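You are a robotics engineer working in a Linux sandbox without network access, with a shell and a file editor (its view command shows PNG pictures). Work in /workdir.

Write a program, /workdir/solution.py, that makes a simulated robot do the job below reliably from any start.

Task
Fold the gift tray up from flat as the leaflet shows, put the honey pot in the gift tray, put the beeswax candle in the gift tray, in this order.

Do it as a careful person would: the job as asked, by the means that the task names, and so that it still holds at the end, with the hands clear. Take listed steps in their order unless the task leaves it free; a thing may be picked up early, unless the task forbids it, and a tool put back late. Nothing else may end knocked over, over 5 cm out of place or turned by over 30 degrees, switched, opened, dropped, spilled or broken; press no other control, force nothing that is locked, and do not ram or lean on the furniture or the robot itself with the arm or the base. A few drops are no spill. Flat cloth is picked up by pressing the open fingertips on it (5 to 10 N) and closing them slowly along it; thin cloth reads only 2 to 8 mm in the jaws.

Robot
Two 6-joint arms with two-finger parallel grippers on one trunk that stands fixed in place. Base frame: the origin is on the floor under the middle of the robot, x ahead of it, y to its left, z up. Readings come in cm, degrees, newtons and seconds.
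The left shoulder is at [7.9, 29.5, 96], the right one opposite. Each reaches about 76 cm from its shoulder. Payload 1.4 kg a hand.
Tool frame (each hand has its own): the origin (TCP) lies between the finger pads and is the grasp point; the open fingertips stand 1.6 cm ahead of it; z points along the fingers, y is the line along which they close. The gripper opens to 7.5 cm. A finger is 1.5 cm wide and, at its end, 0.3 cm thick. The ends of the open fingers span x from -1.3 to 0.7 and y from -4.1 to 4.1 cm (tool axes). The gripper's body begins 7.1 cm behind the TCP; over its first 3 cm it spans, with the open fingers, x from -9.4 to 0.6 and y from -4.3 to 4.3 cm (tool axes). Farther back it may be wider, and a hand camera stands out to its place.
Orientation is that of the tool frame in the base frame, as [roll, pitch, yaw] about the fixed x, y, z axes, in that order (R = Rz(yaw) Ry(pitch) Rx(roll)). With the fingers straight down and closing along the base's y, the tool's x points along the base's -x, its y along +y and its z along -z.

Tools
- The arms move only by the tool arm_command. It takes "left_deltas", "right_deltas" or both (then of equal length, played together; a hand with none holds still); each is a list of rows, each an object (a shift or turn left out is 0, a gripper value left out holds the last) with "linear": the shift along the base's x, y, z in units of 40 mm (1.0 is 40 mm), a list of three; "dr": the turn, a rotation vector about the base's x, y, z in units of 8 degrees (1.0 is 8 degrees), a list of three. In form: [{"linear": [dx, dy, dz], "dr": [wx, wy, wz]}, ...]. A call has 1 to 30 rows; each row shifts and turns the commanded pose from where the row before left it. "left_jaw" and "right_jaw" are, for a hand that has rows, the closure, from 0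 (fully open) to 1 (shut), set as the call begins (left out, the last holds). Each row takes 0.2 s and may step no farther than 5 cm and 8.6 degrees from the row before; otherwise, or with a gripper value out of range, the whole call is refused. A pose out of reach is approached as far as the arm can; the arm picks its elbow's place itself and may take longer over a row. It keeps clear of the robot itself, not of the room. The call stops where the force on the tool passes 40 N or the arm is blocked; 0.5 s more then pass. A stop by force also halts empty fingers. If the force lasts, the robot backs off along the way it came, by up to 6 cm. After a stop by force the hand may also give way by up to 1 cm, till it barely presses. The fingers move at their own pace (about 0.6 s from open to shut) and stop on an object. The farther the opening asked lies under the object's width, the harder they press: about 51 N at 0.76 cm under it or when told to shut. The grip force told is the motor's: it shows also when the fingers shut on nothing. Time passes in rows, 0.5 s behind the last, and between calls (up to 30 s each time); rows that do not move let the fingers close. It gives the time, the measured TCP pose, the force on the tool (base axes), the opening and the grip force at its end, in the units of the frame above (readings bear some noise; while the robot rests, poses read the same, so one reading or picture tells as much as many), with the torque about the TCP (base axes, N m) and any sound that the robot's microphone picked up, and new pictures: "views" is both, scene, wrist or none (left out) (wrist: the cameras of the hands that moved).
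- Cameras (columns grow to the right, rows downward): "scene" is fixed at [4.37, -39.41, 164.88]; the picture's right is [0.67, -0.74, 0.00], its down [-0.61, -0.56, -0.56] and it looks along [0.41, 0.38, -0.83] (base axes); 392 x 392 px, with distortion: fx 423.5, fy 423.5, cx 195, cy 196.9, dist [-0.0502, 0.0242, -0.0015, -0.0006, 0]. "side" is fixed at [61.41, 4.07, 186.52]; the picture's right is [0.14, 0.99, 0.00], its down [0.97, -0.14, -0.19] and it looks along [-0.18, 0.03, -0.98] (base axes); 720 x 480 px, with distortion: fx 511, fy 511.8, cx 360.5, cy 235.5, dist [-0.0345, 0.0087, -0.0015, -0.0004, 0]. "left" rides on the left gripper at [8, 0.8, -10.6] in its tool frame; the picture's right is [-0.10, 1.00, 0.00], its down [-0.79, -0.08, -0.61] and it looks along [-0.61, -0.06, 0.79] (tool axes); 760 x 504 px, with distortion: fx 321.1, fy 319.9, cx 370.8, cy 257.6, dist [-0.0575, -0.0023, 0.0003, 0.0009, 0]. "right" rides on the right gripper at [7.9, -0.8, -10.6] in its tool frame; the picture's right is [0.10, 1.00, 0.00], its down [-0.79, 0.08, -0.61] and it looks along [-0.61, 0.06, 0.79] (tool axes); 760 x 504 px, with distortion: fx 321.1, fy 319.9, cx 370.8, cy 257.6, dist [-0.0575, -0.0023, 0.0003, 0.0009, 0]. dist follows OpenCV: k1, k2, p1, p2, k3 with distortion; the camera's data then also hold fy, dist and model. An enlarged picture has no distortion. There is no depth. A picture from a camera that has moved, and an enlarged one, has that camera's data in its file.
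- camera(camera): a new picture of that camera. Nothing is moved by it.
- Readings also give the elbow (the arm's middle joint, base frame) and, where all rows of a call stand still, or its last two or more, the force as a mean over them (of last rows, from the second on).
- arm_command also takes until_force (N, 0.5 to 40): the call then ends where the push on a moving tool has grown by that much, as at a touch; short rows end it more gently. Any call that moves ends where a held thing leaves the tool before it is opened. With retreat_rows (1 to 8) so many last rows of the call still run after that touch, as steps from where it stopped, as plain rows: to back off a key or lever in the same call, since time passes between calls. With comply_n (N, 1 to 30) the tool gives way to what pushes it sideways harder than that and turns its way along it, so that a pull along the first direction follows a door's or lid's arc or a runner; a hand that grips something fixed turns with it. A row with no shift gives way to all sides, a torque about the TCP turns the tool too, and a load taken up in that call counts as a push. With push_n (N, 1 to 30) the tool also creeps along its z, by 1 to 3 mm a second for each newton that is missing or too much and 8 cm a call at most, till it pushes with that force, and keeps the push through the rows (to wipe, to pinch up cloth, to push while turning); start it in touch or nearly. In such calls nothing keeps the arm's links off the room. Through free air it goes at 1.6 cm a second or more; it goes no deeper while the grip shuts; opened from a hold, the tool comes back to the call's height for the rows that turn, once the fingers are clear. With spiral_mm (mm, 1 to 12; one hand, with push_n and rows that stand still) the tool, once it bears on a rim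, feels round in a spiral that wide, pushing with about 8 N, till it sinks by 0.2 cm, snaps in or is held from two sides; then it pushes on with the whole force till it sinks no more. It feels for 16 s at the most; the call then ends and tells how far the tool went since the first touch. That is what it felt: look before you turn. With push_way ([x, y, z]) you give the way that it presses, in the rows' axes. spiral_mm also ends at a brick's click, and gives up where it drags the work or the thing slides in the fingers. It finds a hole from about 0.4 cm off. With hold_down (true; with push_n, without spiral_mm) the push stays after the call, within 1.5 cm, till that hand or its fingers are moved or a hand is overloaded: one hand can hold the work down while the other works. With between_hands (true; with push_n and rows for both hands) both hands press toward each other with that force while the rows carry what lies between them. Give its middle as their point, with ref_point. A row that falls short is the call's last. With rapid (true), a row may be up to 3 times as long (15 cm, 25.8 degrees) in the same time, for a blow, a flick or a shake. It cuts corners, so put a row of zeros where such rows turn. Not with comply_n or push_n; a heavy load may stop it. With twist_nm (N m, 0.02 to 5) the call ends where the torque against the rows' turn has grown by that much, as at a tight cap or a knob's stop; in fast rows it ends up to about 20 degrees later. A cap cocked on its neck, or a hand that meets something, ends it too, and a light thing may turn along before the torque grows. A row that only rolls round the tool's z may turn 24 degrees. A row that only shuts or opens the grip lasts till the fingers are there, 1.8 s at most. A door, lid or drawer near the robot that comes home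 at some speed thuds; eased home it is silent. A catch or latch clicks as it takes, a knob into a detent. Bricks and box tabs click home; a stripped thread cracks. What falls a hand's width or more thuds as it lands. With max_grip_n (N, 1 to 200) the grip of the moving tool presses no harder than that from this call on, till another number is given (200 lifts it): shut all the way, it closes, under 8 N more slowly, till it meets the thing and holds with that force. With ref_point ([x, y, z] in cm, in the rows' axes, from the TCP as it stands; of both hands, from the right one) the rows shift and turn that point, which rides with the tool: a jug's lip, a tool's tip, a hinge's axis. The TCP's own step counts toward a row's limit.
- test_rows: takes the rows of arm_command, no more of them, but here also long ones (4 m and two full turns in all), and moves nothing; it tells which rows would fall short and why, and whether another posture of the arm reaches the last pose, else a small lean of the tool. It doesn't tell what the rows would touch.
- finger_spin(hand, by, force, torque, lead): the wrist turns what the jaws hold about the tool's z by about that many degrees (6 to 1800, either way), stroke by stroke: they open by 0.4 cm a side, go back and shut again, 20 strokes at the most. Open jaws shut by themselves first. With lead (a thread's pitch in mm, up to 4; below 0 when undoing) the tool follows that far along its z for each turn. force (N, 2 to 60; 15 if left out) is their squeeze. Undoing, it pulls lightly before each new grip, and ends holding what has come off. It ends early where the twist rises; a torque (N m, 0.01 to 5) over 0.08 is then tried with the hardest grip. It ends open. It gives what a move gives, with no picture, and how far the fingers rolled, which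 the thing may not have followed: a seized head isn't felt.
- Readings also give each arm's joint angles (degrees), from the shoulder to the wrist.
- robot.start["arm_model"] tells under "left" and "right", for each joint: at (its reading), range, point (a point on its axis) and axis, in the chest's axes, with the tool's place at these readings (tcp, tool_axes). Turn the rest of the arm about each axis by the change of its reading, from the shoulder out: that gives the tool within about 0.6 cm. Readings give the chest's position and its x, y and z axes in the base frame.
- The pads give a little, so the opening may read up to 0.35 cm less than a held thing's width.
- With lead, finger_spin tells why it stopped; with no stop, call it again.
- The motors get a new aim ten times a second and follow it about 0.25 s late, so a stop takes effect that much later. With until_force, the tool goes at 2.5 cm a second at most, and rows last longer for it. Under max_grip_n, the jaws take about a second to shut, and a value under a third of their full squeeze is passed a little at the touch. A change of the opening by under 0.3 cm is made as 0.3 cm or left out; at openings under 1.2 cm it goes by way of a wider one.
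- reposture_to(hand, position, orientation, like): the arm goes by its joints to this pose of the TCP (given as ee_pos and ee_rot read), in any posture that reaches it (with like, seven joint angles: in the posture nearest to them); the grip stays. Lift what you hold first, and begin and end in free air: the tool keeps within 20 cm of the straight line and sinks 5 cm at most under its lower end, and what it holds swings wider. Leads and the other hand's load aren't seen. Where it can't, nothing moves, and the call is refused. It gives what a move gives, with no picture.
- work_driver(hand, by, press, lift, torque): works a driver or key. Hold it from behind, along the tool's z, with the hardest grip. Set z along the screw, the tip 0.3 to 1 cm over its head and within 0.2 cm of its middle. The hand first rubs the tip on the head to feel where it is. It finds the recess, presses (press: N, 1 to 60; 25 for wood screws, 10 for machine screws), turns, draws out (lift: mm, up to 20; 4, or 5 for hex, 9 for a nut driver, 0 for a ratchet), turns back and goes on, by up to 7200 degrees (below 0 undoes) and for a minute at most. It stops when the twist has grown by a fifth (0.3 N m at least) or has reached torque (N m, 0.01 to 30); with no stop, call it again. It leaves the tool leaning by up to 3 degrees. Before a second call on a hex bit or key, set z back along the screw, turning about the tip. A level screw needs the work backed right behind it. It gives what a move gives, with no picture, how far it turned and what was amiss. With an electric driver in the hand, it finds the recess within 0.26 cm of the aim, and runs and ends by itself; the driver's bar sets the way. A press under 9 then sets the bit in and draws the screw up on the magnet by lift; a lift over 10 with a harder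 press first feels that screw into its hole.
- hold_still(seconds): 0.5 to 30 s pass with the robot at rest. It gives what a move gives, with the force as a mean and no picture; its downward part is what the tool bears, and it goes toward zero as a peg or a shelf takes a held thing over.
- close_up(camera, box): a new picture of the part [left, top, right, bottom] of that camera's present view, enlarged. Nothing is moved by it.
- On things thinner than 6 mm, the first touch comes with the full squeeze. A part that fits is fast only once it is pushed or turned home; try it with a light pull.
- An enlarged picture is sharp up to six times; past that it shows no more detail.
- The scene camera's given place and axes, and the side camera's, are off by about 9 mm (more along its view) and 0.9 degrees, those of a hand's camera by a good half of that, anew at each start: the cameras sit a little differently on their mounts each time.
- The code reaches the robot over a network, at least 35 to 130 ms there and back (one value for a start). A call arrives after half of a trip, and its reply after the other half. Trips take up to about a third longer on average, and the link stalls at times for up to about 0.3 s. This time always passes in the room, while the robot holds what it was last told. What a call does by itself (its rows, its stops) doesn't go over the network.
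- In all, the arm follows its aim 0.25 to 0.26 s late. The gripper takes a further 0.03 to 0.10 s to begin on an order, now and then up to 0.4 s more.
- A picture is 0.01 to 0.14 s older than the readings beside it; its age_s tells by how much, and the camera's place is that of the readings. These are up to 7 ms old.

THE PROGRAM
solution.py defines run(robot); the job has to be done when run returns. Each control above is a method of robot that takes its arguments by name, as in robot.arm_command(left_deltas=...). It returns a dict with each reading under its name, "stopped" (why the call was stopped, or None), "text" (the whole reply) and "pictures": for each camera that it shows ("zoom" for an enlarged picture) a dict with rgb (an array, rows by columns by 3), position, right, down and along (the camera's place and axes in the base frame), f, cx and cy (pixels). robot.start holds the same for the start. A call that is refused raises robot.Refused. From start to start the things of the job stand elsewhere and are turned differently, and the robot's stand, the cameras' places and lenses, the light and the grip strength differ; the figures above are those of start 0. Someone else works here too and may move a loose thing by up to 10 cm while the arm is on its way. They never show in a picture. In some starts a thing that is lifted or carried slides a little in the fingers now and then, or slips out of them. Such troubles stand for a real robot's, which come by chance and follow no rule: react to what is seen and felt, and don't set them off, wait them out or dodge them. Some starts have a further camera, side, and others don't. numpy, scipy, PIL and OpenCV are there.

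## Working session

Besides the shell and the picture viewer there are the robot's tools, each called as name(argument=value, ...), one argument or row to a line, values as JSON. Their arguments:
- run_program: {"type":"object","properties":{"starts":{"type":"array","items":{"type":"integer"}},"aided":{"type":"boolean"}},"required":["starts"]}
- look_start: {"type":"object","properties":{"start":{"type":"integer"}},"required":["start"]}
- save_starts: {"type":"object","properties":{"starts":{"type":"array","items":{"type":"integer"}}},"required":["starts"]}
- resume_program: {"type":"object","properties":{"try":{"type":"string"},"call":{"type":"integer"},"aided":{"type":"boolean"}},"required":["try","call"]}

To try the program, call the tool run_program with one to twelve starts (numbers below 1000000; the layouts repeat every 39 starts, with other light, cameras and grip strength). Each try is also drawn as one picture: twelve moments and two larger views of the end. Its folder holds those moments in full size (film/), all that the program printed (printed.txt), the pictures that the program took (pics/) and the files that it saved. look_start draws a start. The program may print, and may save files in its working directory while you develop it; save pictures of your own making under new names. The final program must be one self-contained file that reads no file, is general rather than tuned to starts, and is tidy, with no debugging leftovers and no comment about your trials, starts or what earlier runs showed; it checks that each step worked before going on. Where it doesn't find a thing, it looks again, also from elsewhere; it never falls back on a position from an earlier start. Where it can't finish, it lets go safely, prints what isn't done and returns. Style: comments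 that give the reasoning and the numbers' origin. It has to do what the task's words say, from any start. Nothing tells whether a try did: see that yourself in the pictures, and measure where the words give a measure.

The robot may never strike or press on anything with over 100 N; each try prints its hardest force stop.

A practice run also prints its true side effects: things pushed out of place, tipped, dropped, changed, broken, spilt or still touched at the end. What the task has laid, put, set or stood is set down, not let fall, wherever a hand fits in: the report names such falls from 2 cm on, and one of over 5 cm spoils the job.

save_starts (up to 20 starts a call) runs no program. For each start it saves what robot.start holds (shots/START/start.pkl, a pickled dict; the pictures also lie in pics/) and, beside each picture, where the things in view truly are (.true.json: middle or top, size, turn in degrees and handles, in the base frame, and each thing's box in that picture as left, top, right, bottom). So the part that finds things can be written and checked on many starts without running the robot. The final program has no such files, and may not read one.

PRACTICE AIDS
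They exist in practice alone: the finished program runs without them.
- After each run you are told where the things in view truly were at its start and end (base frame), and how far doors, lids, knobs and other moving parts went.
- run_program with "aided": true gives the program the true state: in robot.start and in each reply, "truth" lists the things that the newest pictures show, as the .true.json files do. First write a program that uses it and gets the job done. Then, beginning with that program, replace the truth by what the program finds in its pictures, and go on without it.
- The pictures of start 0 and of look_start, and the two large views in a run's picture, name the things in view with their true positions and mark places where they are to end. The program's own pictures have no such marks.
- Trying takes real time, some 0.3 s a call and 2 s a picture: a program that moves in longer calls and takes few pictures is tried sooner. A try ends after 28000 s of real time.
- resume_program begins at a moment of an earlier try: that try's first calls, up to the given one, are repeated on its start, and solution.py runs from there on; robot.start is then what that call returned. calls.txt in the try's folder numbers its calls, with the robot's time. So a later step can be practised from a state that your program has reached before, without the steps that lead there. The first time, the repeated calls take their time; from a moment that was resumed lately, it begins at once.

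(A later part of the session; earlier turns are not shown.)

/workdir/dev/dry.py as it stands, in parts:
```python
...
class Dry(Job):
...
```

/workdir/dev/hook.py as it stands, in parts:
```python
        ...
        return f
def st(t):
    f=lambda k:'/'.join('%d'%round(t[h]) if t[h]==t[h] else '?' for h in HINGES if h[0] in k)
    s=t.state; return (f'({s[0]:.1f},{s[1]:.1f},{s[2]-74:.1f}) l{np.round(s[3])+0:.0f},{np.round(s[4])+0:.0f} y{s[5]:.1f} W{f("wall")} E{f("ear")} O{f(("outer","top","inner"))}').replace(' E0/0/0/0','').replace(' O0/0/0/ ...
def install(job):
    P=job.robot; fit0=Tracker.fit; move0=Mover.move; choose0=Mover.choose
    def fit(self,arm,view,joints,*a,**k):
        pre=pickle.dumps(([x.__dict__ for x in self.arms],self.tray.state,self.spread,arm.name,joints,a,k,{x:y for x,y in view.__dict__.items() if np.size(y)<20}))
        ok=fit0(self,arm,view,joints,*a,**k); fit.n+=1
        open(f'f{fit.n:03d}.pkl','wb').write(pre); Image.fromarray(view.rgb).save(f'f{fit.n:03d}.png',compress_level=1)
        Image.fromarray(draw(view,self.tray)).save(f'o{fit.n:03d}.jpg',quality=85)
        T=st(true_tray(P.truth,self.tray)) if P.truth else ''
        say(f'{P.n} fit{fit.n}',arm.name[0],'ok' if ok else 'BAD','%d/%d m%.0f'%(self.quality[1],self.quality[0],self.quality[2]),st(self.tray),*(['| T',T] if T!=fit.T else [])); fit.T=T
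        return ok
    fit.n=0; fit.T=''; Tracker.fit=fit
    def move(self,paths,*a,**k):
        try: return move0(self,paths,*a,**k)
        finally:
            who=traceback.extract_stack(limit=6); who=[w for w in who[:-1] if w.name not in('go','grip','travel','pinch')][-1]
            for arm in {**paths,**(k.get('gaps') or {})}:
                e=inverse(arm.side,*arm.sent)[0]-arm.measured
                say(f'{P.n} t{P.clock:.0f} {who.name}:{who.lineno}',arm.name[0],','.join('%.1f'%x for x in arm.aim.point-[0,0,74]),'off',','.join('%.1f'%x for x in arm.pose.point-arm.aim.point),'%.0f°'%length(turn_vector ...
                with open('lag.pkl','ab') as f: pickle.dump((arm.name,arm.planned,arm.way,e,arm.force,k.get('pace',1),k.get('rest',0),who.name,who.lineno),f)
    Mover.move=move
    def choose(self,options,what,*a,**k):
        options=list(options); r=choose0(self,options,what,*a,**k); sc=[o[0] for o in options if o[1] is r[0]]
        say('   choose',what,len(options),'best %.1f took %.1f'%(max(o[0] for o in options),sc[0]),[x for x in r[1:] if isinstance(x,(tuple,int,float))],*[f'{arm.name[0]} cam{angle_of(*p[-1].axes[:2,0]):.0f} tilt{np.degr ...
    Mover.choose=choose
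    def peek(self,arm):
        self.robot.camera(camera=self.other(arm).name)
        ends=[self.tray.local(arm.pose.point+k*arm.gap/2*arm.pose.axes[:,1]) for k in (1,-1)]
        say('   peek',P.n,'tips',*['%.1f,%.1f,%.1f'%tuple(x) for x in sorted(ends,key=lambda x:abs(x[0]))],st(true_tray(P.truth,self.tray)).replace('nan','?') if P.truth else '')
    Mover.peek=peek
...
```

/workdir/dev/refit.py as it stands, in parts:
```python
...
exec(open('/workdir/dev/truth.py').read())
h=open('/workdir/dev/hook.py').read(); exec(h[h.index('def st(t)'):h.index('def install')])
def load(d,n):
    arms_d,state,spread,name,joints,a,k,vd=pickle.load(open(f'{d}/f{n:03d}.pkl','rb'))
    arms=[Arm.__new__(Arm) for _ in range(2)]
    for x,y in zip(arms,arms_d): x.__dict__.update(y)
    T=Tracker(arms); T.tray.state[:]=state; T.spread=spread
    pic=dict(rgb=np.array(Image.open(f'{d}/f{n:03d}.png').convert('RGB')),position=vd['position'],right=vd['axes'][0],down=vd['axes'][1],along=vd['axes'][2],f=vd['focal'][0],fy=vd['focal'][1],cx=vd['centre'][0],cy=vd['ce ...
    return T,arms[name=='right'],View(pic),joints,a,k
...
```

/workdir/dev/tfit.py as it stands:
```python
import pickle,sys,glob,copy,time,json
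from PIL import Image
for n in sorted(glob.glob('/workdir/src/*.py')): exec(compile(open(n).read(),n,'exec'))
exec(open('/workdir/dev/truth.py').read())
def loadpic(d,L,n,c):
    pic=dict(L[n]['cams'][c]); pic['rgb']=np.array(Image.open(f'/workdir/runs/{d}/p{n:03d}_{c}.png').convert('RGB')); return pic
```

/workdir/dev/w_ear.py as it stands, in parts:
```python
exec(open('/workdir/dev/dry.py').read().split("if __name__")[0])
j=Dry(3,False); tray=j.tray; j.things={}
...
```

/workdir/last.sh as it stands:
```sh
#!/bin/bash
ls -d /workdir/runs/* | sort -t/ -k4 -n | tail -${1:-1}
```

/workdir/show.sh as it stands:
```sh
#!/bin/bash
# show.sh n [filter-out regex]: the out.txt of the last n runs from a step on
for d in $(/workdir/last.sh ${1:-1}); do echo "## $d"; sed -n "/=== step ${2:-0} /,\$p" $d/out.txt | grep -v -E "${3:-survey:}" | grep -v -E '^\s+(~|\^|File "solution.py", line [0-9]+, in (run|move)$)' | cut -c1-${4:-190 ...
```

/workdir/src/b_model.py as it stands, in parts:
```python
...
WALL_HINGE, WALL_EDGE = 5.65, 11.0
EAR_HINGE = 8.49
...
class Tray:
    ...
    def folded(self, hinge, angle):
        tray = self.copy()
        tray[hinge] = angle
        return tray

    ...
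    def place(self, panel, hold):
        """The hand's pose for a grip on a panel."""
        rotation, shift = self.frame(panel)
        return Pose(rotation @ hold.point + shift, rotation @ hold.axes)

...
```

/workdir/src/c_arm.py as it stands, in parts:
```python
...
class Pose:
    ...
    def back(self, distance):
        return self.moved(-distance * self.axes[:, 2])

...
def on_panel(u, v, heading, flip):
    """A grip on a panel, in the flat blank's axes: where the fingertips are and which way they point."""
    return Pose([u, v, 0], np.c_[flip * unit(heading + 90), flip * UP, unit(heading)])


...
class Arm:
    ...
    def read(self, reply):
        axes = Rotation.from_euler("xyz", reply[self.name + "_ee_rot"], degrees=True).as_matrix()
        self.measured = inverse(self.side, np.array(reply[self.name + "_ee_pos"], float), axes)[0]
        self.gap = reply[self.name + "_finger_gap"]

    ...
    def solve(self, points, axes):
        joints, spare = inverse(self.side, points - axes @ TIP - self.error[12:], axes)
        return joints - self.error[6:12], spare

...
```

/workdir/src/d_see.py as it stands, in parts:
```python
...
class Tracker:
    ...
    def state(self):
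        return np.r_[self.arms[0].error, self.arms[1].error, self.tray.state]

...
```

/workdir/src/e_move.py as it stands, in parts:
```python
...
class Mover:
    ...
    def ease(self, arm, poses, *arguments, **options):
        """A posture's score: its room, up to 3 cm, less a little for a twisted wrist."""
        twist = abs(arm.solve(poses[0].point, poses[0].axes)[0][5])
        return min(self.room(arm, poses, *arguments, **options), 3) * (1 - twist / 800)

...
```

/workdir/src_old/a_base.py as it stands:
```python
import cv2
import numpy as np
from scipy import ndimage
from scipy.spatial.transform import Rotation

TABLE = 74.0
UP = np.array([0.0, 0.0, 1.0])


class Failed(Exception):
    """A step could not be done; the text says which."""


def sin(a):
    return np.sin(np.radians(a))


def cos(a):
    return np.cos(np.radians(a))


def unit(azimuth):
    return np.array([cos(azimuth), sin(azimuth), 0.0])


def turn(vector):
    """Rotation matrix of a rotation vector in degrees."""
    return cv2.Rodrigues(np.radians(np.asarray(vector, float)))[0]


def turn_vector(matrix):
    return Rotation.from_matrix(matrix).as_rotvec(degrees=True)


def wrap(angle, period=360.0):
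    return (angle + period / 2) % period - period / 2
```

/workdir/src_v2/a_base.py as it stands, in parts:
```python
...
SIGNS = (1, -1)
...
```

```bash
cd /workdir && ./show.sh 1 12 'withdraw|review:|let_go|press:|pin:| fit[0-9]+ |insist:84|swing|take:|set_wall:|raise_end:|begin_al' 170
```

```text
## /workdir/runs/037_start3
=== step 12 call 235 t321
>>> set_wall [-1]
   choose push a wall over 1254 best 2.8 took 2.8 [] r cam180 tilt35 way90 l cam-135 tilt14 way-45
<<< (35.1,0.1,-0.0) y87.5 W79/91 E-1/-3/-40/-40 O-1/1/0/0/0/1 | T (33.9,-0.4,0.0) y87.0 W80/93 E-1/-1/-40/-40
=== step 13 call 258 t359
>>> set_wall [1]
   test right ha (row 7: the arm would meet the robot's body; short by 0.7 cm and 0.0 degrees; another post
   test right ha (row 8: the arm would meet the robot's body; short by 0.8 cm and 0.0 degrees; another post
   choose push a wall over 660 best 2.1 took 2.0 [] l cam-135 tilt35 way-45 r cam-90 tilt28 way90
<<< (35.2,0.1,-0.0) y87.5 W88/92 E-15/-15/-40/-41 O-1/1/0/-1/0/1 | T (34.0,-0.4,0.0) y86.0 W88/93 E-16/-16/-40/-40
=== step 14 call 283 t402
>>> fold_ear [1, 1]
   choose fold an ear 625 best 1.9 took 1.9 [] l cam120 tilt14 way113 r cam135 tilt28 way45
<<< (35.2,0.2,-0.0) y87.9 W88/92 E83/-15/-40/-41 O-1/1/0/0/0/1 | T (33.9,-0.3,0.1) y87.0 W88/93 E86/-16/-39/-40
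=== step 15 call 301 t439
>>> fold_ear [1, -1]
   choose fold an ear 723 best 2.4 took 2.4 [] l cam-123 tilt31 way54 r cam180 tilt28 way90
<<< (35.2,0.3,-0.0) y87.6 W87/87 E84/-15/85/-41 O-1/2/0/-1/0/1 | T (33.9,-0.3,0.1) y87.0 W88/89 E86/-16/86/-40
=== step 16 call 320 t480
>>> fold_ear [-1, 1]
   test left han (row 3: the arm would meet the other arm; short by 1.8 cm and 8.0 degrees; no clear postur
   test left han (row 3: the arm would meet the other arm; short by 3.5 cm and 15.0 degrees; no clear postu
   choose fold an ear 196 best 1.6 took 1.2 [] l cam-124 tilt3 way-4 r cam-131 tilt28 way0
   !! 324 ['stopped=stopped in row 9 (left hand): the arm was blocked (arm near the other arm); the commanded pose is now the measured one']
Traceback (most recent call last):
  File "solution.py", line 1358, in fold_ear
    taken = self.pin(works, [(-e * u, v) for u in places for v in (-2, 2)], tray, "fold an ear", 4.0)
  File "solution.py", line 1309, in pin
    self.travel({arm: poses[0] for arm, poses in paths.items()}, gaps={worker: gap, holder: 0})
  File "solution.py", line 872, in travel
    self.move(self.routes(goals, height), pace=3.5, gaps=gaps, rest=1)
<run_path>.Failed: a move ended early (stopped in row 9 (left hand): the arm was blocked (arm near the other arm); the commanded pose is now the measured one)
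```

```bash
cd /workdir && cat > dev/load.py <<'E'
# exec this: job_at(run,k) gives a Dry job in the state of a checkpoint
import sys; _a=sys.argv; __n=__name__; __name__='x'; exec(open('/workdir/dev/dry.py').read()); __name__=__n
h=open('/workdir/dev/hook.py').read(); exec(h[h.index('def st(t)'):h.index('def install')])
np.set_printoptions(precision=1,suppress=True,linewidth=200)
def job_at(run,k):
    d=glob.glob(f'/workdir/runs/{run}*')[0]; s=pickle.load(open(f'{d}/state{k}.pkl','rb'))[1]; j=Dry(3,True)
    for a,x in zip(j.arms,s['arms']): a.__dict__.update(x)
    j.tray.state[:]=s['tray']; j.tracker.spread=s['spread']; j.__dict__.update(s['rest']); print(st(j.tray)); return j
E
cat > dev/t1.py <<'E'
exec(open('/workdir/dev/load.py').read())
self=job_at('037',16); e,s=-1,1; tray=self.tray; ear=('ear',e,s); bend=148
for arm, lean, flip in itertools.product(self.arms[1:], (-30, -15, 0, 15, 30), SIGNS):
    hold = on_panel(e * (EAR_HINGE + 3.7), s * (WALL_HINGE + 2.5), lean - 90 * s, flip)
    swing = [tray.folded(ear, a).place(ear, hold) for a in np.linspace(tray[ear] + 12, bend, 5)]
    poses = [swing[0].back(4.5)] + swing
    self.ease(arm, poses[:2], 4.0); a=np.array(self.rooms); self.ease(arm, swing, 0.3, tray, ear)
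    print(arm.name,lean,flip,a,np.array(self.rooms),arm.solve(swing[0].point,swing[0].axes)[0],arm.solve(swing[-1].point,swing[-1].axes)[0])
E
python3 dev/t1.py
```

```text
(35.2,0.3,-0.0) y87.6 W87/87 E84/-15/85/-41 O-1/2/0/-1/0/1
right -30 1 [-7.7  9.1  7.8 33.1 17.4 31.6] [-7.1  8.7  1.9 34.5 18.3 30.6  3.8 -0. ] [ 46.2  33.9 111.6  62.  111.3 146.5] [ 43.8  19.7 137.6  -3.9  87.2 -10.9]
right -30 -1 [ 3.9  7.   8.5 33.5 18.2 30.7] [-11.8   6.7   2.4  34.2  16.9  30.8   1.6  -0.8] [ 52.9  51.3  91.5  66.8 108.6 -27. ] [ 39.5  22.2 156.3 -24.8  85.  165.4]
right -15 1 [-5.2 12.5  7.6 37.3 16.1 31.9] [-4.7 12.2  4.2 37.1 15.4 27.4  7.   1.1] [ 40.4  23.2 125.9  44.5 103.6 137.2] [ 45.4  27.1 119.9  21.1  90.7 -10. ]
right -15 -1 [ 8.2  9.9  8.2 38.  18.1 31. ] [-12.1   9.6   5.2  37.9  17.2  27.5   4.5  -0.1] [ 49.8  37.9 107.6  50.  101.9 -33.4] [ 42.1  18.8 142.4   7.1  89.7 166.8]
right 0 1 [-2.6 11.8  7.2 40.8 14.8 32.2] [-2.5 11.8  7.2 34.  12.1 24.4  6.6  1.8] [ 32.8  16.2 138.1  28.2  92.9 128.3] [ 46.6  38.7 100.1  44.2  93.3  -8.6]
right 0 -1 [12.  11.8  8.  41.  17.9 31.4] [-12.7  11.8   8.   33.9  13.3  23.8   6.5   0.2] [ 45.2  26.4 122.1  34.5  93.3 -39.3] [ 44.1  24.4 125.4  33.1  93.3 168.9]
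right 15 1 [-0.5  9.9  6.9 44.8 13.1 32.3] [-0.5  9.9  6.9 31.2  8.9 20.9  5.1  2.4] [ 23.8  14.8 147.4  12.7  79.5 120. ] [47.5 53.6 77.1 67.3 95.4 -7. ]
right 15 -1 [10.3 12.5  7.8 44.1 16.1 31.7] [-13.3  12.5   7.8  30.3   9.3  20.6   7.3   1.5] [ 39.   17.6 134.8  19.8  82.4 -44.8] [ 45.7  34.9 106.1  56.6  95.8 171.3]
right 30 1 [ 1.4  7.   6.6 48.8 11.6 32.4] [-0.5  7.   6.8 27.4  6.3 16.8  3.2  2.9] [ 14.6  20.3 153.2  -2.4  64.1 112.7] [48.  73.7 45.2 94.  96.9 -5.3]
right 30 -1 [ 7.6  9.1  7.6 47.4 14.8 31.9] [-13.9   9.1   7.6  27.4   5.5  18.2   4.8   1.9] [ 31.1  12.9 145.6   5.3  69.  -49.9] [ 46.8  48.8  84.2  79.7  97.4 173.7]
```

```bash
cd /workdir && wc -l src/*.py && cat src/a_base.py src/b_model.py
```

```text
   50 src/a_base.py
  174 src/b_model.py
  154 src/c_arm.py
  335 src/d_see.py
  243 src/e_move.py
  481 src/f_job.py
 1437 total
import copy
import itertools

import cv2
import numpy as np
from scipy import ndimage
from scipy.spatial.transform import Rotation

# Lengths are in cm, angles in degrees, forces in N. TABLE is the top's nominal height: the
# calibration shifts each arm's frame until the flat blank lies at it.
TABLE = 74.0
FORWARD, LEFT, UP = np.eye(3)
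SIGNS = (1, -1)


class Failed(Exception):
    """A step could not be done; the text says why."""


def sin(a):
    return np.sin(np.radians(a))


def cos(a):
    return np.cos(np.radians(a))


def angle_of(x, y):
    return np.degrees(np.arctan2(y, x))


def unit(azimuth):
    return np.array([cos(azimuth), sin(azimuth), 0.0])


def turn(vector):
    """Rotation matrix of a rotation vector in degrees."""
    return cv2.Rodrigues(np.radians(np.asarray(vector, float)))[0]


def turn_vector(matrix):
    return Rotation.from_matrix(matrix).as_rotvec(degrees=True)


def wrap(angle, period=360.0):
    return (angle + period / 2) % period - period / 2


def length(vector):
    return np.linalg.norm(vector, axis=-1)


# ---------------------------------------------------------------- the tray's shape

# The blank as measured flat, in cm from the floor's middle: u runs along it, v across it.
CARD = 0.3
WALL_HINGE, WALL_EDGE = 5.65, 11.0
EAR_HINGE = 8.49
OUTER_HINGE, TOP_HINGE, INNER_HINGE, INNER_EDGE = 8.83, 14.14, 14.81, 20.0


def make_panels():
    """name -> (parent, hinge point, hinge axis, outline, cut edges as runs of corners)."""
    floor = [(8.8, 5.65), (-8.8, 5.65), (-8.8, -5.65), (8.8, -5.65)]
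    panels = {"floor": (None, None, None, floor, [])}
    for s in SIGNS:
        wall = [(8.58, s * WALL_HINGE), (8.58, s * WALL_EDGE), (-8.58, s * WALL_EDGE), (-8.58, s * WALL_HINGE)]
        panels["wall", s] = ("floor", (0, s * WALL_HINGE), (s, 0), wall, [wall[1:3]])
        for e in SIGNS:
            ear = [(e * u, s * v) for u, v in ((8.58, 10.78), (11.3, 10.6), (13.8, 9.25), (13.8, 6.35),
                                               (13.45, 6.0), (8.58, 6.0))]
            panels["ear", e, s] = (("wall", s), (e * EAR_HINGE, 0), (0, -e), ear, [ear])
    for e in SIGNS:
        parent = "floor"
        for name, u0, u1, v0, v1 in (("outer", OUTER_HINGE, TOP_HINGE, 5.8, 5.8),
                                     ("top", TOP_HINGE, INNER_HINGE, 5.4, 5.4),
                                     ("inner", INNER_HINGE, INNER_EDGE, 5.35, 5.13)):
            box = [(e * u0, v0), (e * u1, v1), (e * u1, -v1), (e * u0, -v0)]
            cuts = [] if name == "top" else [box[:2], box[2:]]
            if name == "inner":
                cuts += [[(e * u, v0), (e * u, v1)] for u, v0, v1 in (
                    (u1, -1.8, 1.8), (u1, 4.2, 5.1), (u1, -4.2, -5.1), (20.33, 2.2, 3.8), (20.33, -2.2, -3.8))]
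            panels[name, e] = (parent, (e * u0, 0), (0, -e), box, cuts)
            parent = (name, e)
    return panels


PANELS = make_panels()
HINGES = [name for name in PANELS if name != "floor"]
RIMS = {name: np.concatenate([np.linspace([*a, 0], [*b, 0], int(length(np.subtract(a, b))) + 1, endpoint=False)
                              for a, b in zip(outline, outline[1:] + outline[:1])])
        for name, (_, _, _, outline, _) in PANELS.items()}


def make_edge_points(spacing=0.45):
    """Points along every cut edge and floor slot: panel number, place, direction out of the card."""
    number, place, outward = [], [], []

    def add(k, a, b, inside):
        a, b = np.array(a), np.array(b)
        length = np.linalg.norm(b - a)
        normal = np.array([b[1] - a[1], a[0] - b[0]]) / length
        normal *= np.sign(normal @ (a - inside))
        count = int(length / spacing)
        for t in (np.arange(count) + 0.5) / max(count, 1):
            number.append(k)
            place.append([*(a + t * (b - a)), 0.0])
            outward.append([*normal, 0.0])

    for k, (_, _, _, outline, cuts) in enumerate(PANELS.values()):
        for run in cuts:
            for a, b in zip(run, run[1:]):
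                add(k, a, b, np.mean(outline, 0))
    for e in SIGNS:
        for s in SIGNS:
            add(0, (e * 8.0, s * 1.9), (e * 8.0, s * 4.1), np.zeros(2))
            add(0, (e * 8.0, s * 1.8), (e * 8.46, s * 1.8), np.zeros(2))
            add(0, (e * 8.0, s * 4.17), (e * 8.46, s * 4.17), np.array([0, s * 9.0]))
    return np.array(number), np.array(place), np.array(outward)


EDGE_PANEL, EDGE_PLACE, EDGE_OUT = make_edge_points()


class Tray:
    """The tray's state as one vector: middle (3), lean (2), direction of u (1), then each crease's angle."""

    def __init__(self, state):
        self.state = state

    @property
    def middle(self):
        return self.state[:3].copy()

    @property
    def yaw(self):
        return self.state[5]

    @property
    def axes(self):
        return turn([*self.state[3:5], 0]) @ turn(self.yaw * UP)

    def __getitem__(self, hinge):
        return self.state[6 + HINGES.index(hinge)]

    def __setitem__(self, hinge, angle):
        self.state[6 + HINGES.index(hinge)] = angle

    def copy(self):
        return Tray(self.state.copy())

    def at(self, u, v, z=0.0):
        """A point of the base frame; z counts from the floor's underside."""
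        return self.state[:3] + self.axes @ [u, v, z]

    def local(self, point):
        return (point - self.state[:3]) @ self.axes

    def move(self, vector=np.zeros(3), about=np.zeros(3), shift=np.zeros(3)):
        """Turns the whole tray about a point, then shifts it."""
        axes = turn(vector) @ self.axes
        self.state[:3] = about + turn(vector) @ (self.state[:3] - about) + shift
        lean = np.cross(UP, axes[:, 2]) / np.sinc(np.arccos(min(axes[2, 2], 1.0)) / np.pi)
        self.state[3:5] = np.degrees(lean[:2])
        self.state[5] = angle_of(*(turn(-np.degrees(lean)) @ axes)[:2, 0])
        return self

    def lay(self):
        self.state[2:5] = TABLE, 0.0, 0.0
        return self

    def folded(self, hinge, angle):
        tray = self.copy()
        tray[hinge] = angle
        return tray

    def frame(self, panel):
        return [part[1 + HINGES.index(panel)] for part in self.frames()]

    def place(self, panel, hold):
        """The hand's pose for a grip on a panel."""
        rotation, shift = self.frame(panel)
        return Pose(rotation @ hold.point + shift, rotation @ hold.axes)

    def face(self, panel, u, v):
        """A point of a panel's outer face (the blank's underside), and the direction out of that face."""
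        rotation, shift = self.frame(panel)
        return rotation @ [u, v, -CARD / 2] + shift, -rotation[:, 2]

    def follow(self, before, poses):
        """Poses that were planned for the tray in an earlier place, carried along to this one."""
        spin = wrap(self.yaw - before.yaw) * UP
        return [pose.turned(spin, before.middle).moved(self.middle - before.middle) for pose in poses]

    def hold_of(self, panel, pose):
        """The grip that a hand in this pose has on a panel."""
        rotation, shift = self.frame(panel)
        axes = rotation.T @ pose.axes
        return on_panel(*((pose.point - shift) @ rotation)[:2], angle_of(*axes[:2, 2]), np.sign(axes[2, 1]))

    def frames(self):
        """Each panel's rotation and shift, from the flat blank's middle plane into the base frame."""
        frames = {"floor": (self.axes, self.at(0, 0, CARD / 2))}
        for name, angle in zip(HINGES, self.state[6:]):
            parent, point, axis = PANELS[name][:3]
            point, fold = np.array([*point, 0.0]), turn(np.array([*axis, 0.0]) * angle)
            rotation, shift = frames[parent]
            frames[name] = (rotation @ fold, shift + rotation @ (point - fold @ point))
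        return np.array([r for r, _ in frames.values()]), np.array([t for _, t in frames.values()])

    def outlines(self):
        """The corners of every panel in the base frame."""
        return [np.c_[panel[3], np.zeros(len(panel[3]))] @ rotation.T + shift
                for rotation, shift, panel in zip(*self.frames(), PANELS.values())]

    def rim(self, without=None):
        """Points along the panels' outlines."""
        return np.concatenate([RIMS[name] @ rotation.T + shift
                               for name, rotation, shift in zip(PANELS, *self.frames()) if name != without])

    def stages(self, middle, spin):
        """Five states on the way to a place and through a turn about the vertical."""
        shift = np.array([*middle[:2], TABLE]) - self.middle
        return [self.copy().move(part * spin * UP, self.middle, part * shift) for part in np.linspace(0, 1, 5)]
```

```bash
cd /workdir && cat src/c_arm.py src/e_move.py
```

```text
# ---------------------------------------------------------------- the arms

DOWN = np.diag([-1.0, 1.0, -1.0])
TIP = np.array([0.0, 0.0, 1.7])
# Link lengths and ranges are those of the robot's arm_model, whose third joint never moves.
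SHOULDER, WRIST = np.array([6.0, 30.0, 96.0]), np.array([4.4, 0.0, 16.63])
UPPER_ARM, FOREARM, FOREARM_BEND, HAND_LINK = 26.4, 25.224, 13.76, 7.4
RANGES = np.array([[-148, 173], [-88, 118], [FOREARM_BEND, 175], [-88, 88], [2, 178], [-118, 118]])
# Each joint is a spring (N m per degree) behind dry friction, which leaves it this many degrees short.
STIFFNESS = np.radians([80, 80, 80, 10, 10, 10])
LAG = np.array([0.3, 1.1, 0.85, 0.8, 0.75, 0.65])


class Pose:
    """The point between the fingertips, the tool's axes, and the force to press with there."""

    def __init__(self, point, axes, force=np.zeros(3)):
        self.point, self.axes, self.force = np.array(point, float), axes, np.array(force, float)

    def moved(self, shift):
        return Pose(self.point + shift, self.axes)

    def turned(self, vector, about):
        rotation = turn(vector)
        return Pose(about + rotation @ (self.point - about), rotation @ self.axes)

    def back(self, distance):
        return self.moved(-distance * self.axes[:, 2])

    def pressing(self, force):
        return Pose(self.point, self.axes, force)

    def towards(self, other, part):
        return Pose(self.point + part * (other.point - self.point),
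                    turn(part * turn_vector(other.axes @ self.axes.T)) @ self.axes,
                    self.force + part * (other.force - self.force))


def pointing(camera, tilt=0.0, way=0.0):
    """Tool axes with the camera at one azimuth and the fingers tilted from straight down toward another."""
    return turn(tilt * unit(way - 90)) @ turn((camera - 180) * UP) @ DOWN


def touching(point, axes, gap=0.0, normal=UP):
    """The pose in which the fingertips (1.5 by 0.3 cm each) touch a face at a point with their nearest corner."""
    return Pose(point + axes[:, :2] @ (np.clip(normal @ axes[:, :2] / 0.1, -1, 1) * [0.75, gap / 2 + 0.3]), axes)


def on_panel(u, v, heading, flip):
    """A grip on a panel, in the flat blank's axes: where the fingertips are and which way they point."""
    return Pose([u, v, 0], np.c_[flip * unit(heading + 90), flip * UP, unit(heading)])


def forward(side, joints):
    """TCP and tool axes for six joint angles."""
    swing, pitch = turn(-side * joints[0] * UP), sum(joints[1:4]) - 180
    links = np.array([joints[1], joints[1] + joints[2] - FOREARM_BEND, pitch + 180])
    reach = np.array([UPPER_ARM, FOREARM, HAND_LINK])
    axes = swing @ turn(pitch * LEFT) @ turn(side * (joints[4] - 90) * FORWARD) @ turn(side * joints[5] * UP) @ DOWN
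    wrist = SHOULDER * [1, side, 1] + swing @ [2 + reach @ sin(links), 0, reach @ cos(links)]
    return wrist + axes @ WRIST, axes


def inverse(side, tcp, axes):
    """Joint angles for tool poses (any number at once), and how many degrees they keep from their limits."""
    wrist = tcp - axes @ WRIST - SHOULDER * [1, side, 1]
    swing = angle_of(wrist[..., 0], wrist[..., 1])
    rows = np.moveaxis(axes @ DOWN, (-2, -1), (0, 1))
    outward, across = cos(swing) * rows[0] + sin(swing) * rows[1], cos(swing) * rows[1] - sin(swing) * rows[0]
    pitch = angle_of(rows[2, 2], outward[2])
    r = length(wrist[..., :2]) - 2 + HAND_LINK * sin(pitch)
    z = wrist[..., 2] + HAND_LINK * cos(pitch)
    span = np.hypot(r, z)
    elbow = np.degrees(np.arccos(np.clip((span ** 2 - UPPER_ARM ** 2 - FOREARM ** 2) / (2 * UPPER_ARM * FOREARM), -1, 1)))
    lift = angle_of(z, r) - angle_of(UPPER_ARM + FOREARM * cos(elbow), FOREARM * sin(elbow))
    elbow = elbow + FOREARM_BEND
    joints = np.stack([-side * swing, lift, elbow, pitch + 180 - lift - elbow,
                       90 - side * np.degrees(np.arcsin(np.clip(across[2], -1, 1))),
                       side * angle_of(across[1], across[0])], -1)
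    # Near full stretch the elbow's angle says little, so each cm of reach left counts as 5 degrees.
    spare = np.minimum(joints - RANGES[:, 0], RANGES[:, 1] - joints).min(-1)
    return joints, np.minimum(spare, 5 * (UPPER_ARM + FOREARM - span))


class Arm:
    """One arm: its calibration, what it was last told, and the commands that bring it to a pose."""

    def __init__(self, name, side, reply):
        self.name, self.side = name, side
        # Camera shift (3) and turn (3) on the hand, joint offsets (6), shift of the whole arm (3).
        self.error = np.zeros(15)
        self.read(reply)
        self.adopt(self.measured)
        picture = reply["pictures"][name]
        tcp, axes = forward(side, self.measured)
        self.mount = (picture["position"] - tcp) @ axes, np.array([picture[k] for k in ("right", "down", "along")]) @ axes

    def read(self, reply):
        axes = Rotation.from_euler("xyz", reply[self.name + "_ee_rot"], degrees=True).as_matrix()
        self.measured = inverse(self.side, np.array(reply[self.name + "_ee_pos"], float), axes)[0]
        self.gap = reply[self.name + "_finger_gap"]

    def adopt(self, joints):
        """Takes these joint angles as what the robot now holds as its command."""
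        self.planned, self.sent = joints.copy(), forward(self.side, joints)
        self.way, self.force = np.zeros(6), np.zeros(3)

    def true_pose(self, joints, error=None):
        error = self.error if error is None else error
        tcp, axes = forward(self.side, joints + error[6:12])
        return Pose(tcp + error[12:] + axes @ TIP, axes)

    @property
    def pose(self):
        return self.true_pose(self.measured)

    @property
    def aim(self):
        return self.true_pose(self.planned).pressing(self.force)

    def solve(self, points, axes):
        joints, spare = inverse(self.side, points - axes @ TIP - self.error[12:], axes)
        return joints - self.error[6:12], spare

    def joints_in(self, view):
        """The joint readings at which a picture of this hand's camera was taken."""
        axes = view.axes.T @ self.mount[1]
        return inverse(self.side, view.position - axes @ self.mount[0], axes)[0]

    def place_camera(self, view, hand, error):
        view.position = hand.point + hand.axes @ (self.mount[0] + error[:3] - TIP)
        view.axes = self.mount[1] @ (hand.axes @ turn(error[3:6])).T

    def command(self, pose):
        """The TCP pose to ask for: ahead by each joint's lag, and by the spring travel that gives the force."""
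        joints, spare = self.solve(pose.point, pose.axes)
        if spare < 0:
            raise Failed(f"the {self.name} hand cannot reach")
        self.way = np.clip(self.way + (joints - self.planned) / 0.1, -1, 1)
        self.planned, self.force = joints, pose.force
        ahead = joints + LAG * self.way
        if pose.force.any():
            here = self.true_pose(joints).point
            levers = np.array([self.true_pose(joints + step).point - here for step in 0.01 * np.eye(6)])
            ahead += levers / np.radians(0.01) / 100 @ pose.force / STIFFNESS
        return forward(self.side, ahead)


def row(start, end, part=1.0):
    """One row of arm_command: that part of the way between two TCP poses, in its units of 4 cm and 8 degrees."""
    return {"linear": (part * (end[0] - start[0]) / 4).tolist(),
            "dr": (part * turn_vector(end[1] @ start[1].T) / 8).tolist()}


# ---------------------------------------------------------------- moving

OPEN = 7.5
# Balls round the hand (x, y, z from the TCP, radius): body, finger rail, wrist, camera and its stalk.
HAND = np.array([[-4.4, 0, -11.6, 4.8], [-4.4, 3.2, -9.2, 2.6], [-4.4, -3.2, -9.2, 2.6], [-4.4, 0, -17.5, 4.3],
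                 [-7.6, 0, -8.9, 2.0], [8.4, 0, -11.8, 2.0], [3.5, 0, -13.0, 1.5]])
FINGER = np.array([[-0.2, 0.3, 0.5, 1.0], [-1.5, 0.5, -2.4, 1.7], [-3.0, 0.7, -5.4, 2.3]])
# The robot's guard keeps the hand off its own beam, which acts like a box up to this x and z.
BEAM = np.array([16.0, 86.0])
# Hands pass over the table at this height, above the pot and the upright end flaps (11.5 cm).
CRUISE = TABLE + 14


def balls(poses, gap):
    """Centres (pose, ball, 3) and radii of the balls round the hand; the fingers' come last."""
    fingers = FINGER + [0, gap / 2, 0, 0]
    local = np.r_[HAND, fingers, fingers * [1, -1, 1, 1]]
    points, axes = np.array([p.point for p in poses]), np.array([p.axes for p in poses])
    return points[:, None] + (local[:, :3] - TIP) @ axes.transpose(0, 2, 1), local[:, 3]


def finger_room(pose, gap, points):
    """The least distance of points from the fingers: wedges that widen by 30 degrees along -x and 13 along y."""
    x, y, z = ((points - pose.point) @ pose.axes).T
    out = abs(y) - gap / 2
    return np.max([x - 0.7, (-0.75 - x) * cos(30) + z * sin(30), out - 0.3 + z * sin(13), -out, z, -z - 9], 0).min()


def apart(poses, gap, others, other_gap):
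    """The least distance between two hands that go through these poses together."""
    (a, radii), (b, other_radii) = balls(poses, gap), balls(others, other_gap)
    return (length(a[:, :, None] - b[:, None]) - radii[:, None] - other_radii).min()


class Mover:
    """The robot's calls, with the arms' friction, calibration and surroundings taken into account."""

    def __init__(self, robot):
        self.robot = robot
        self.arms = [Arm("left", 1, robot.start), Arm("right", -1, robot.start)]
        self.tracker = Tracker(self.arms)
        self.tray = self.tracker.tray
        self.edge = None
        self.things = {}
        self.heard = ""

    def arm(self, side):
        return self.arms[0 if side > 0 else 1]

    def other(self, arm):
        return self.arm(-arm.side)

    def call(self, control, **arguments):
        try:
            reply = getattr(self.robot, control)(**arguments)
        except self.robot.Refused as refusal:
            raise Failed(f"a move was refused ({refusal})")
        for arm in self.arms:
            arm.read(reply)
        self.heard += " ".join(str(reply[key]) for key in reply if "sound" in key)
        return reply

    def wait(self, seconds):
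        self.call("hold_still", seconds=seconds)

    def synchronise(self, arm):
        """Makes the robot's command for this hand a known one; the hand must be in free air."""
        tcp, axes = forward(arm.side, arm.measured)
        joints = arm.measured.copy()
        self.call("reposture_to", hand=arm.name, position=tcp.tolist(),
                  orientation=Rotation.from_matrix(axes).as_euler("xyz", degrees=True).tolist())
        arm.adopt(joints)

    def move(self, paths, pace=1.0, gaps=None, rest=0, **options):
        """Takes hands through equally long lists of poses in step, at pace cm a row, and sets their openings."""
        gaps = gaps or {}
        starts = {arm: arm.aim for arm in paths}
        steps = []
        for ends in zip(*paths.values()):
            legs = list(zip(starts.values(), ends))
            count = int(np.ceil(max(max(length(b.point - a.point) / pace, (length(b.force) - length(a.force)) / 0.9,
                                        length(turn_vector(b.axes @ a.axes.T)) / min(7.5, 7 * pace), 0.1)
                                    for a, b in legs)))
            steps += [[a.towards(b, (k + 1) / count) for a, b in legs] for k in range(count)]
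            starts = dict(zip(paths, ends))
        for k, arm in enumerate(paths):
            if steps and self.spare(arm, [step[k] for step in steps]) < 0:
                raise Failed(f"the {arm.name} hand cannot reach")
        rows = {arm: [] for arm in [*paths, *gaps]}
        for step in steps:
            commands = {arm: arm.command(pose) for arm, pose in zip(paths, step)}
            # A row may be 5 cm and 8.6 degrees long at most.
            count = int(max(max(length(end[0] - arm.sent[0]) / 4.8, length(turn_vector(end[1] @ arm.sent[1].T)) / 8.4)
                            for arm, end in commands.items())) + 1
            for arm in rows:
                rows[arm] += [row(arm.sent, commands[arm], 1 / count) if arm in paths else {}] * count
                arm.sent = commands.get(arm, arm.sent)
        total = max(len(next(iter(rows.values()))) + rest, 1)
        size = int(np.ceil(total / np.ceil(total / 30)))
        for first in range(0, total, size):
            arguments = {f"{arm.name}_deltas": (rows[arm] + [{}] * total)[first:min(first + size, total)] for arm in rows}
            arguments.update({f"{arm.name}_jaw": 1 - gap / OPEN for arm, gap in gaps.items()})
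            reply = self.call("arm_command", **arguments, **options)
            trouble = reply["stopped"] or next((key for key in reply if "out of reach" in key), None)
            if trouble:
                for arm in paths:
                    arm.adopt(arm.measured)
                raise Failed(f"a move ended early ({trouble})")

    def go(self, arm, *poses, gap=None, **options):
        self.move({arm: list(poses)}, gaps=None if gap is None else {arm: gap}, **options)

    def grip(self, arm, gap, **options):
        """Opens or shuts the fingers, and gives them the time for it."""
        self.move({}, gaps={arm: gap}, rest=4, **options)

    def press(self, touches, force):
        """Sets fingertips down and presses; at 11 cm/s the first touch alone would pass the 40 N stop."""
        self.move({arm: [touch.moved(0.8 * UP)] for arm, touch in touches.items()}, pace=1.5, rest=1)
        self.move({arm: [touch.pressing(-force * UP)] for arm, touch in touches.items()}, pace=0.2, rest=1)

    def insist(self, arm, poses, limit=7.0, **options):
        """Goes from pose to pose against the card, pressing with whatever it takes to keep up, up to a limit."""
        for pose in poses:
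            # In its softest direction an arm gives 1 cm to 1.3 N.
            force = arm.force + 1.3 * (arm.aim.point - arm.pose.point)
            self.go(arm, pose.pressing(force * limit / max(length(force), limit)), rest=1, **options)

    def above(self, arm, pose, height):
        """The pose raised to a height, and eased toward a comfortable one as far as the joints need it."""
        raised = pose.moved(max(height - pose.point[2], 0) * UP)
        outward = (pose.point - SHOULDER * [1, arm.side, 1])[:2]
        away = angle_of(*outward)
        camera = away + 180 + np.clip(wrap(angle_of(*pose.axes[:2, 0]) - away - 180), -100, 100)
        easy = Pose(raised.point - max(length(outward) - 50, 0) * unit(away), pointing(camera, 20, away))
        eased = [raised.towards(easy, part) for part in np.linspace(0, 1, 9)]
        return max(eased, key=lambda candidate: min(self.spare(arm, [candidate]), 4))

    def route(self, arm, goal, height=CRUISE):
        """Poses that lead up to a height, across by the joints, and down to a goal."""
        ends = [self.above(arm, pose, height) for pose in (arm.aim, goal)]
        first, last = (arm.solve(pose.point, pose.axes)[0] for pose in ends)
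        across = []
        for part in np.linspace(0, 1, int(abs(last - first).max() / 20) + 2)[1:-1]:
            pose = arm.true_pose(first + part * (last - first))
            pose.point[2] = ends[0].point[2] * (1 - part) + ends[1].point[2] * part
            across.append(self.above(arm, pose, height))
        return [ends[0]] + across + [ends[1], goal]

    def routes(self, goals, height=CRUISE):
        routes = {arm: self.route(arm, goal, height) for arm, goal in goals.items()}
        count = max(map(len, routes.values()))
        return {arm: r[:-2] + r[-2:-1] * (count - len(r) + 1) + r[-1:] for arm, r in routes.items()}

    def travel(self, goals, height=CRUISE, gaps=None):
        """Brings free hands to their goals at the same time."""
        self.move(self.routes(goals, height), pace=3.5, gaps=gaps, rest=1)

    def parking(self, arm):
        return Pose([34, 30 * arm.side, CRUISE + 4], pointing(180))

    def park(self, *arms):
        self.travel({arm: self.parking(arm) for arm in arms})

    def spare(self, arm, poses):
        return arm.solve(np.array([p.point for p in poses]), np.array([p.axes for p in poses]))[1].min()

    def room(self, arm, poses, gap=0.0, tray=None, ignore=None):
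        """The least clearance (cm) of a hand in these poses; 4 degrees to a joint's limit count as 1 cm."""
        centres, radii = balls(poses, gap)
        body, body_radii = centres[:, :len(HAND)], radii[:len(HAND)]
        rooms = [self.spare(arm, poses) / 4, (body[..., 2] - body_radii).min() - TABLE + 1,
                 (length(np.maximum(body[..., ::2] - BEAM, 0)) - body_radii).min() + 1]
        for name, foot in self.things.items():
            if name != ignore:
                beyond = np.stack([length((centres - foot)[..., :2]) - 2.6, (centres - foot)[..., 2] - 6.5], -1)
                rooms.append((length(np.maximum(beyond, 0)) - radii).min())
        if self.edge is not None:
            # The leaflet's stand is at the back of the table; the hands keep to the front 40 cm.
            rooms.append(self.edge + 42 - (centres[..., 0] + radii).max())
        if tray:
            rim = tray.rim(ignore)
            rooms.append((length(body[:, :, None] - rim[::3]) - body_radii[:, None]).min() + 1)
            rooms.append(0.5 + 2 * min(finger_room(pose, gap, rim) for pose in poses))
        self.rooms = rooms
        return min(rooms)

    def berth(self, *trays):
        """How far the tray in these states stays from the pot and the candle."""
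        rim = np.concatenate([tray.rim() for tray in trays])
        return min(length((rim - foot)[:, :2]).min() - 2.6 for foot in self.things.values())

    def ease(self, arm, poses, *arguments, **options):
        """A posture's score: its room, up to 3 cm, less a little for a twisted wrist."""
        twist = abs(arm.solve(poses[0].point, poses[0].axes)[0][5])
        return min(self.room(arm, poses, *arguments, **options), 3) * (1 - twist / 800)

    def allowed(self, paths):
        """Asks the robot whether its own guards would let hands through these poses in step."""
        rows = {}
        for arm, poses in paths.items():
            ends = [arm.sent, *map(copy.copy(arm).command, poses)]
            rows[f"{arm.name}_deltas"] = [row(a, b) for a, b in zip(ends, ends[1:])]
        return "short" not in self.robot.test_rows(**rows)["text"]

    def choose(self, options, what, height=CRUISE):
        """The best of (score, {arm: poses}, ...) that the robot allows, with the way there at a height, if any."""
        for score, paths, *more in sorted(options, key=lambda option: -option[0])[:25]:
            routes = self.routes({arm: poses[0] for arm, poses in paths.items()}, height) if height else {}
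            whole = {arm: routes.get(arm, [None])[:-1] + poses for arm, poses in paths.items()}
            if score > 0 and min(self.spare(*path) for path in whole.items()) > 0.5 and self.allowed(whole):
                return paths, *more
        raise Failed(f"no posture was found to {what}")

    def picture(self, arm):
        view = View(self.robot.camera(camera=arm.name)["pictures"][arm.name])
        return view, arm.joints_in(view)

    def look(self, *arms, span=1.5, loaded=False, guesses=({},)):
        """Fits the tray in new pictures of these hands, searching wider if it is not where it was expected.

        Each guess gives angles that creases may now have; the first one is what was intended.
        """
        tracker, pictures = self.tracker, [(arm, *self.picture(arm)) for arm in arms]
        for reach, yaw_reach in (span, 4 * span), (12, 30):
            before, results = (tracker.state, tracker.spread), []
            for guess in guesses:
                tracker.store(*before)
                for hinge, angle in guess.items():
                    self.tray[hinge] = angle
                    tracker.reset(36 + HINGES.index(hinge), 8)
                scores = [tracker.fit(*picture, reach, yaw_reach, loaded) for picture in pictures]
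                if any(scores):
                    scores = [score or tracker.fit(*picture, 0.5, 2, loaded) for score, picture in zip(scores, pictures)]
                    results.append((sum(scores) + 3 * (guess is guesses[0]), tracker.state, tracker.spread))
            if results:
                tracker.store(*max(results, key=lambda result: result[0])[1:])
                return [view for _, view, _ in pictures]
            tracker.store(*before)
            tracker.doubt(6, 20, 6.0 * (abs(self.tray.state[3:5]).max() > 2), {h: 8.0 for h in HINGES if self.tray[h] > 5})
        raise Failed("the tray was not seen")
```

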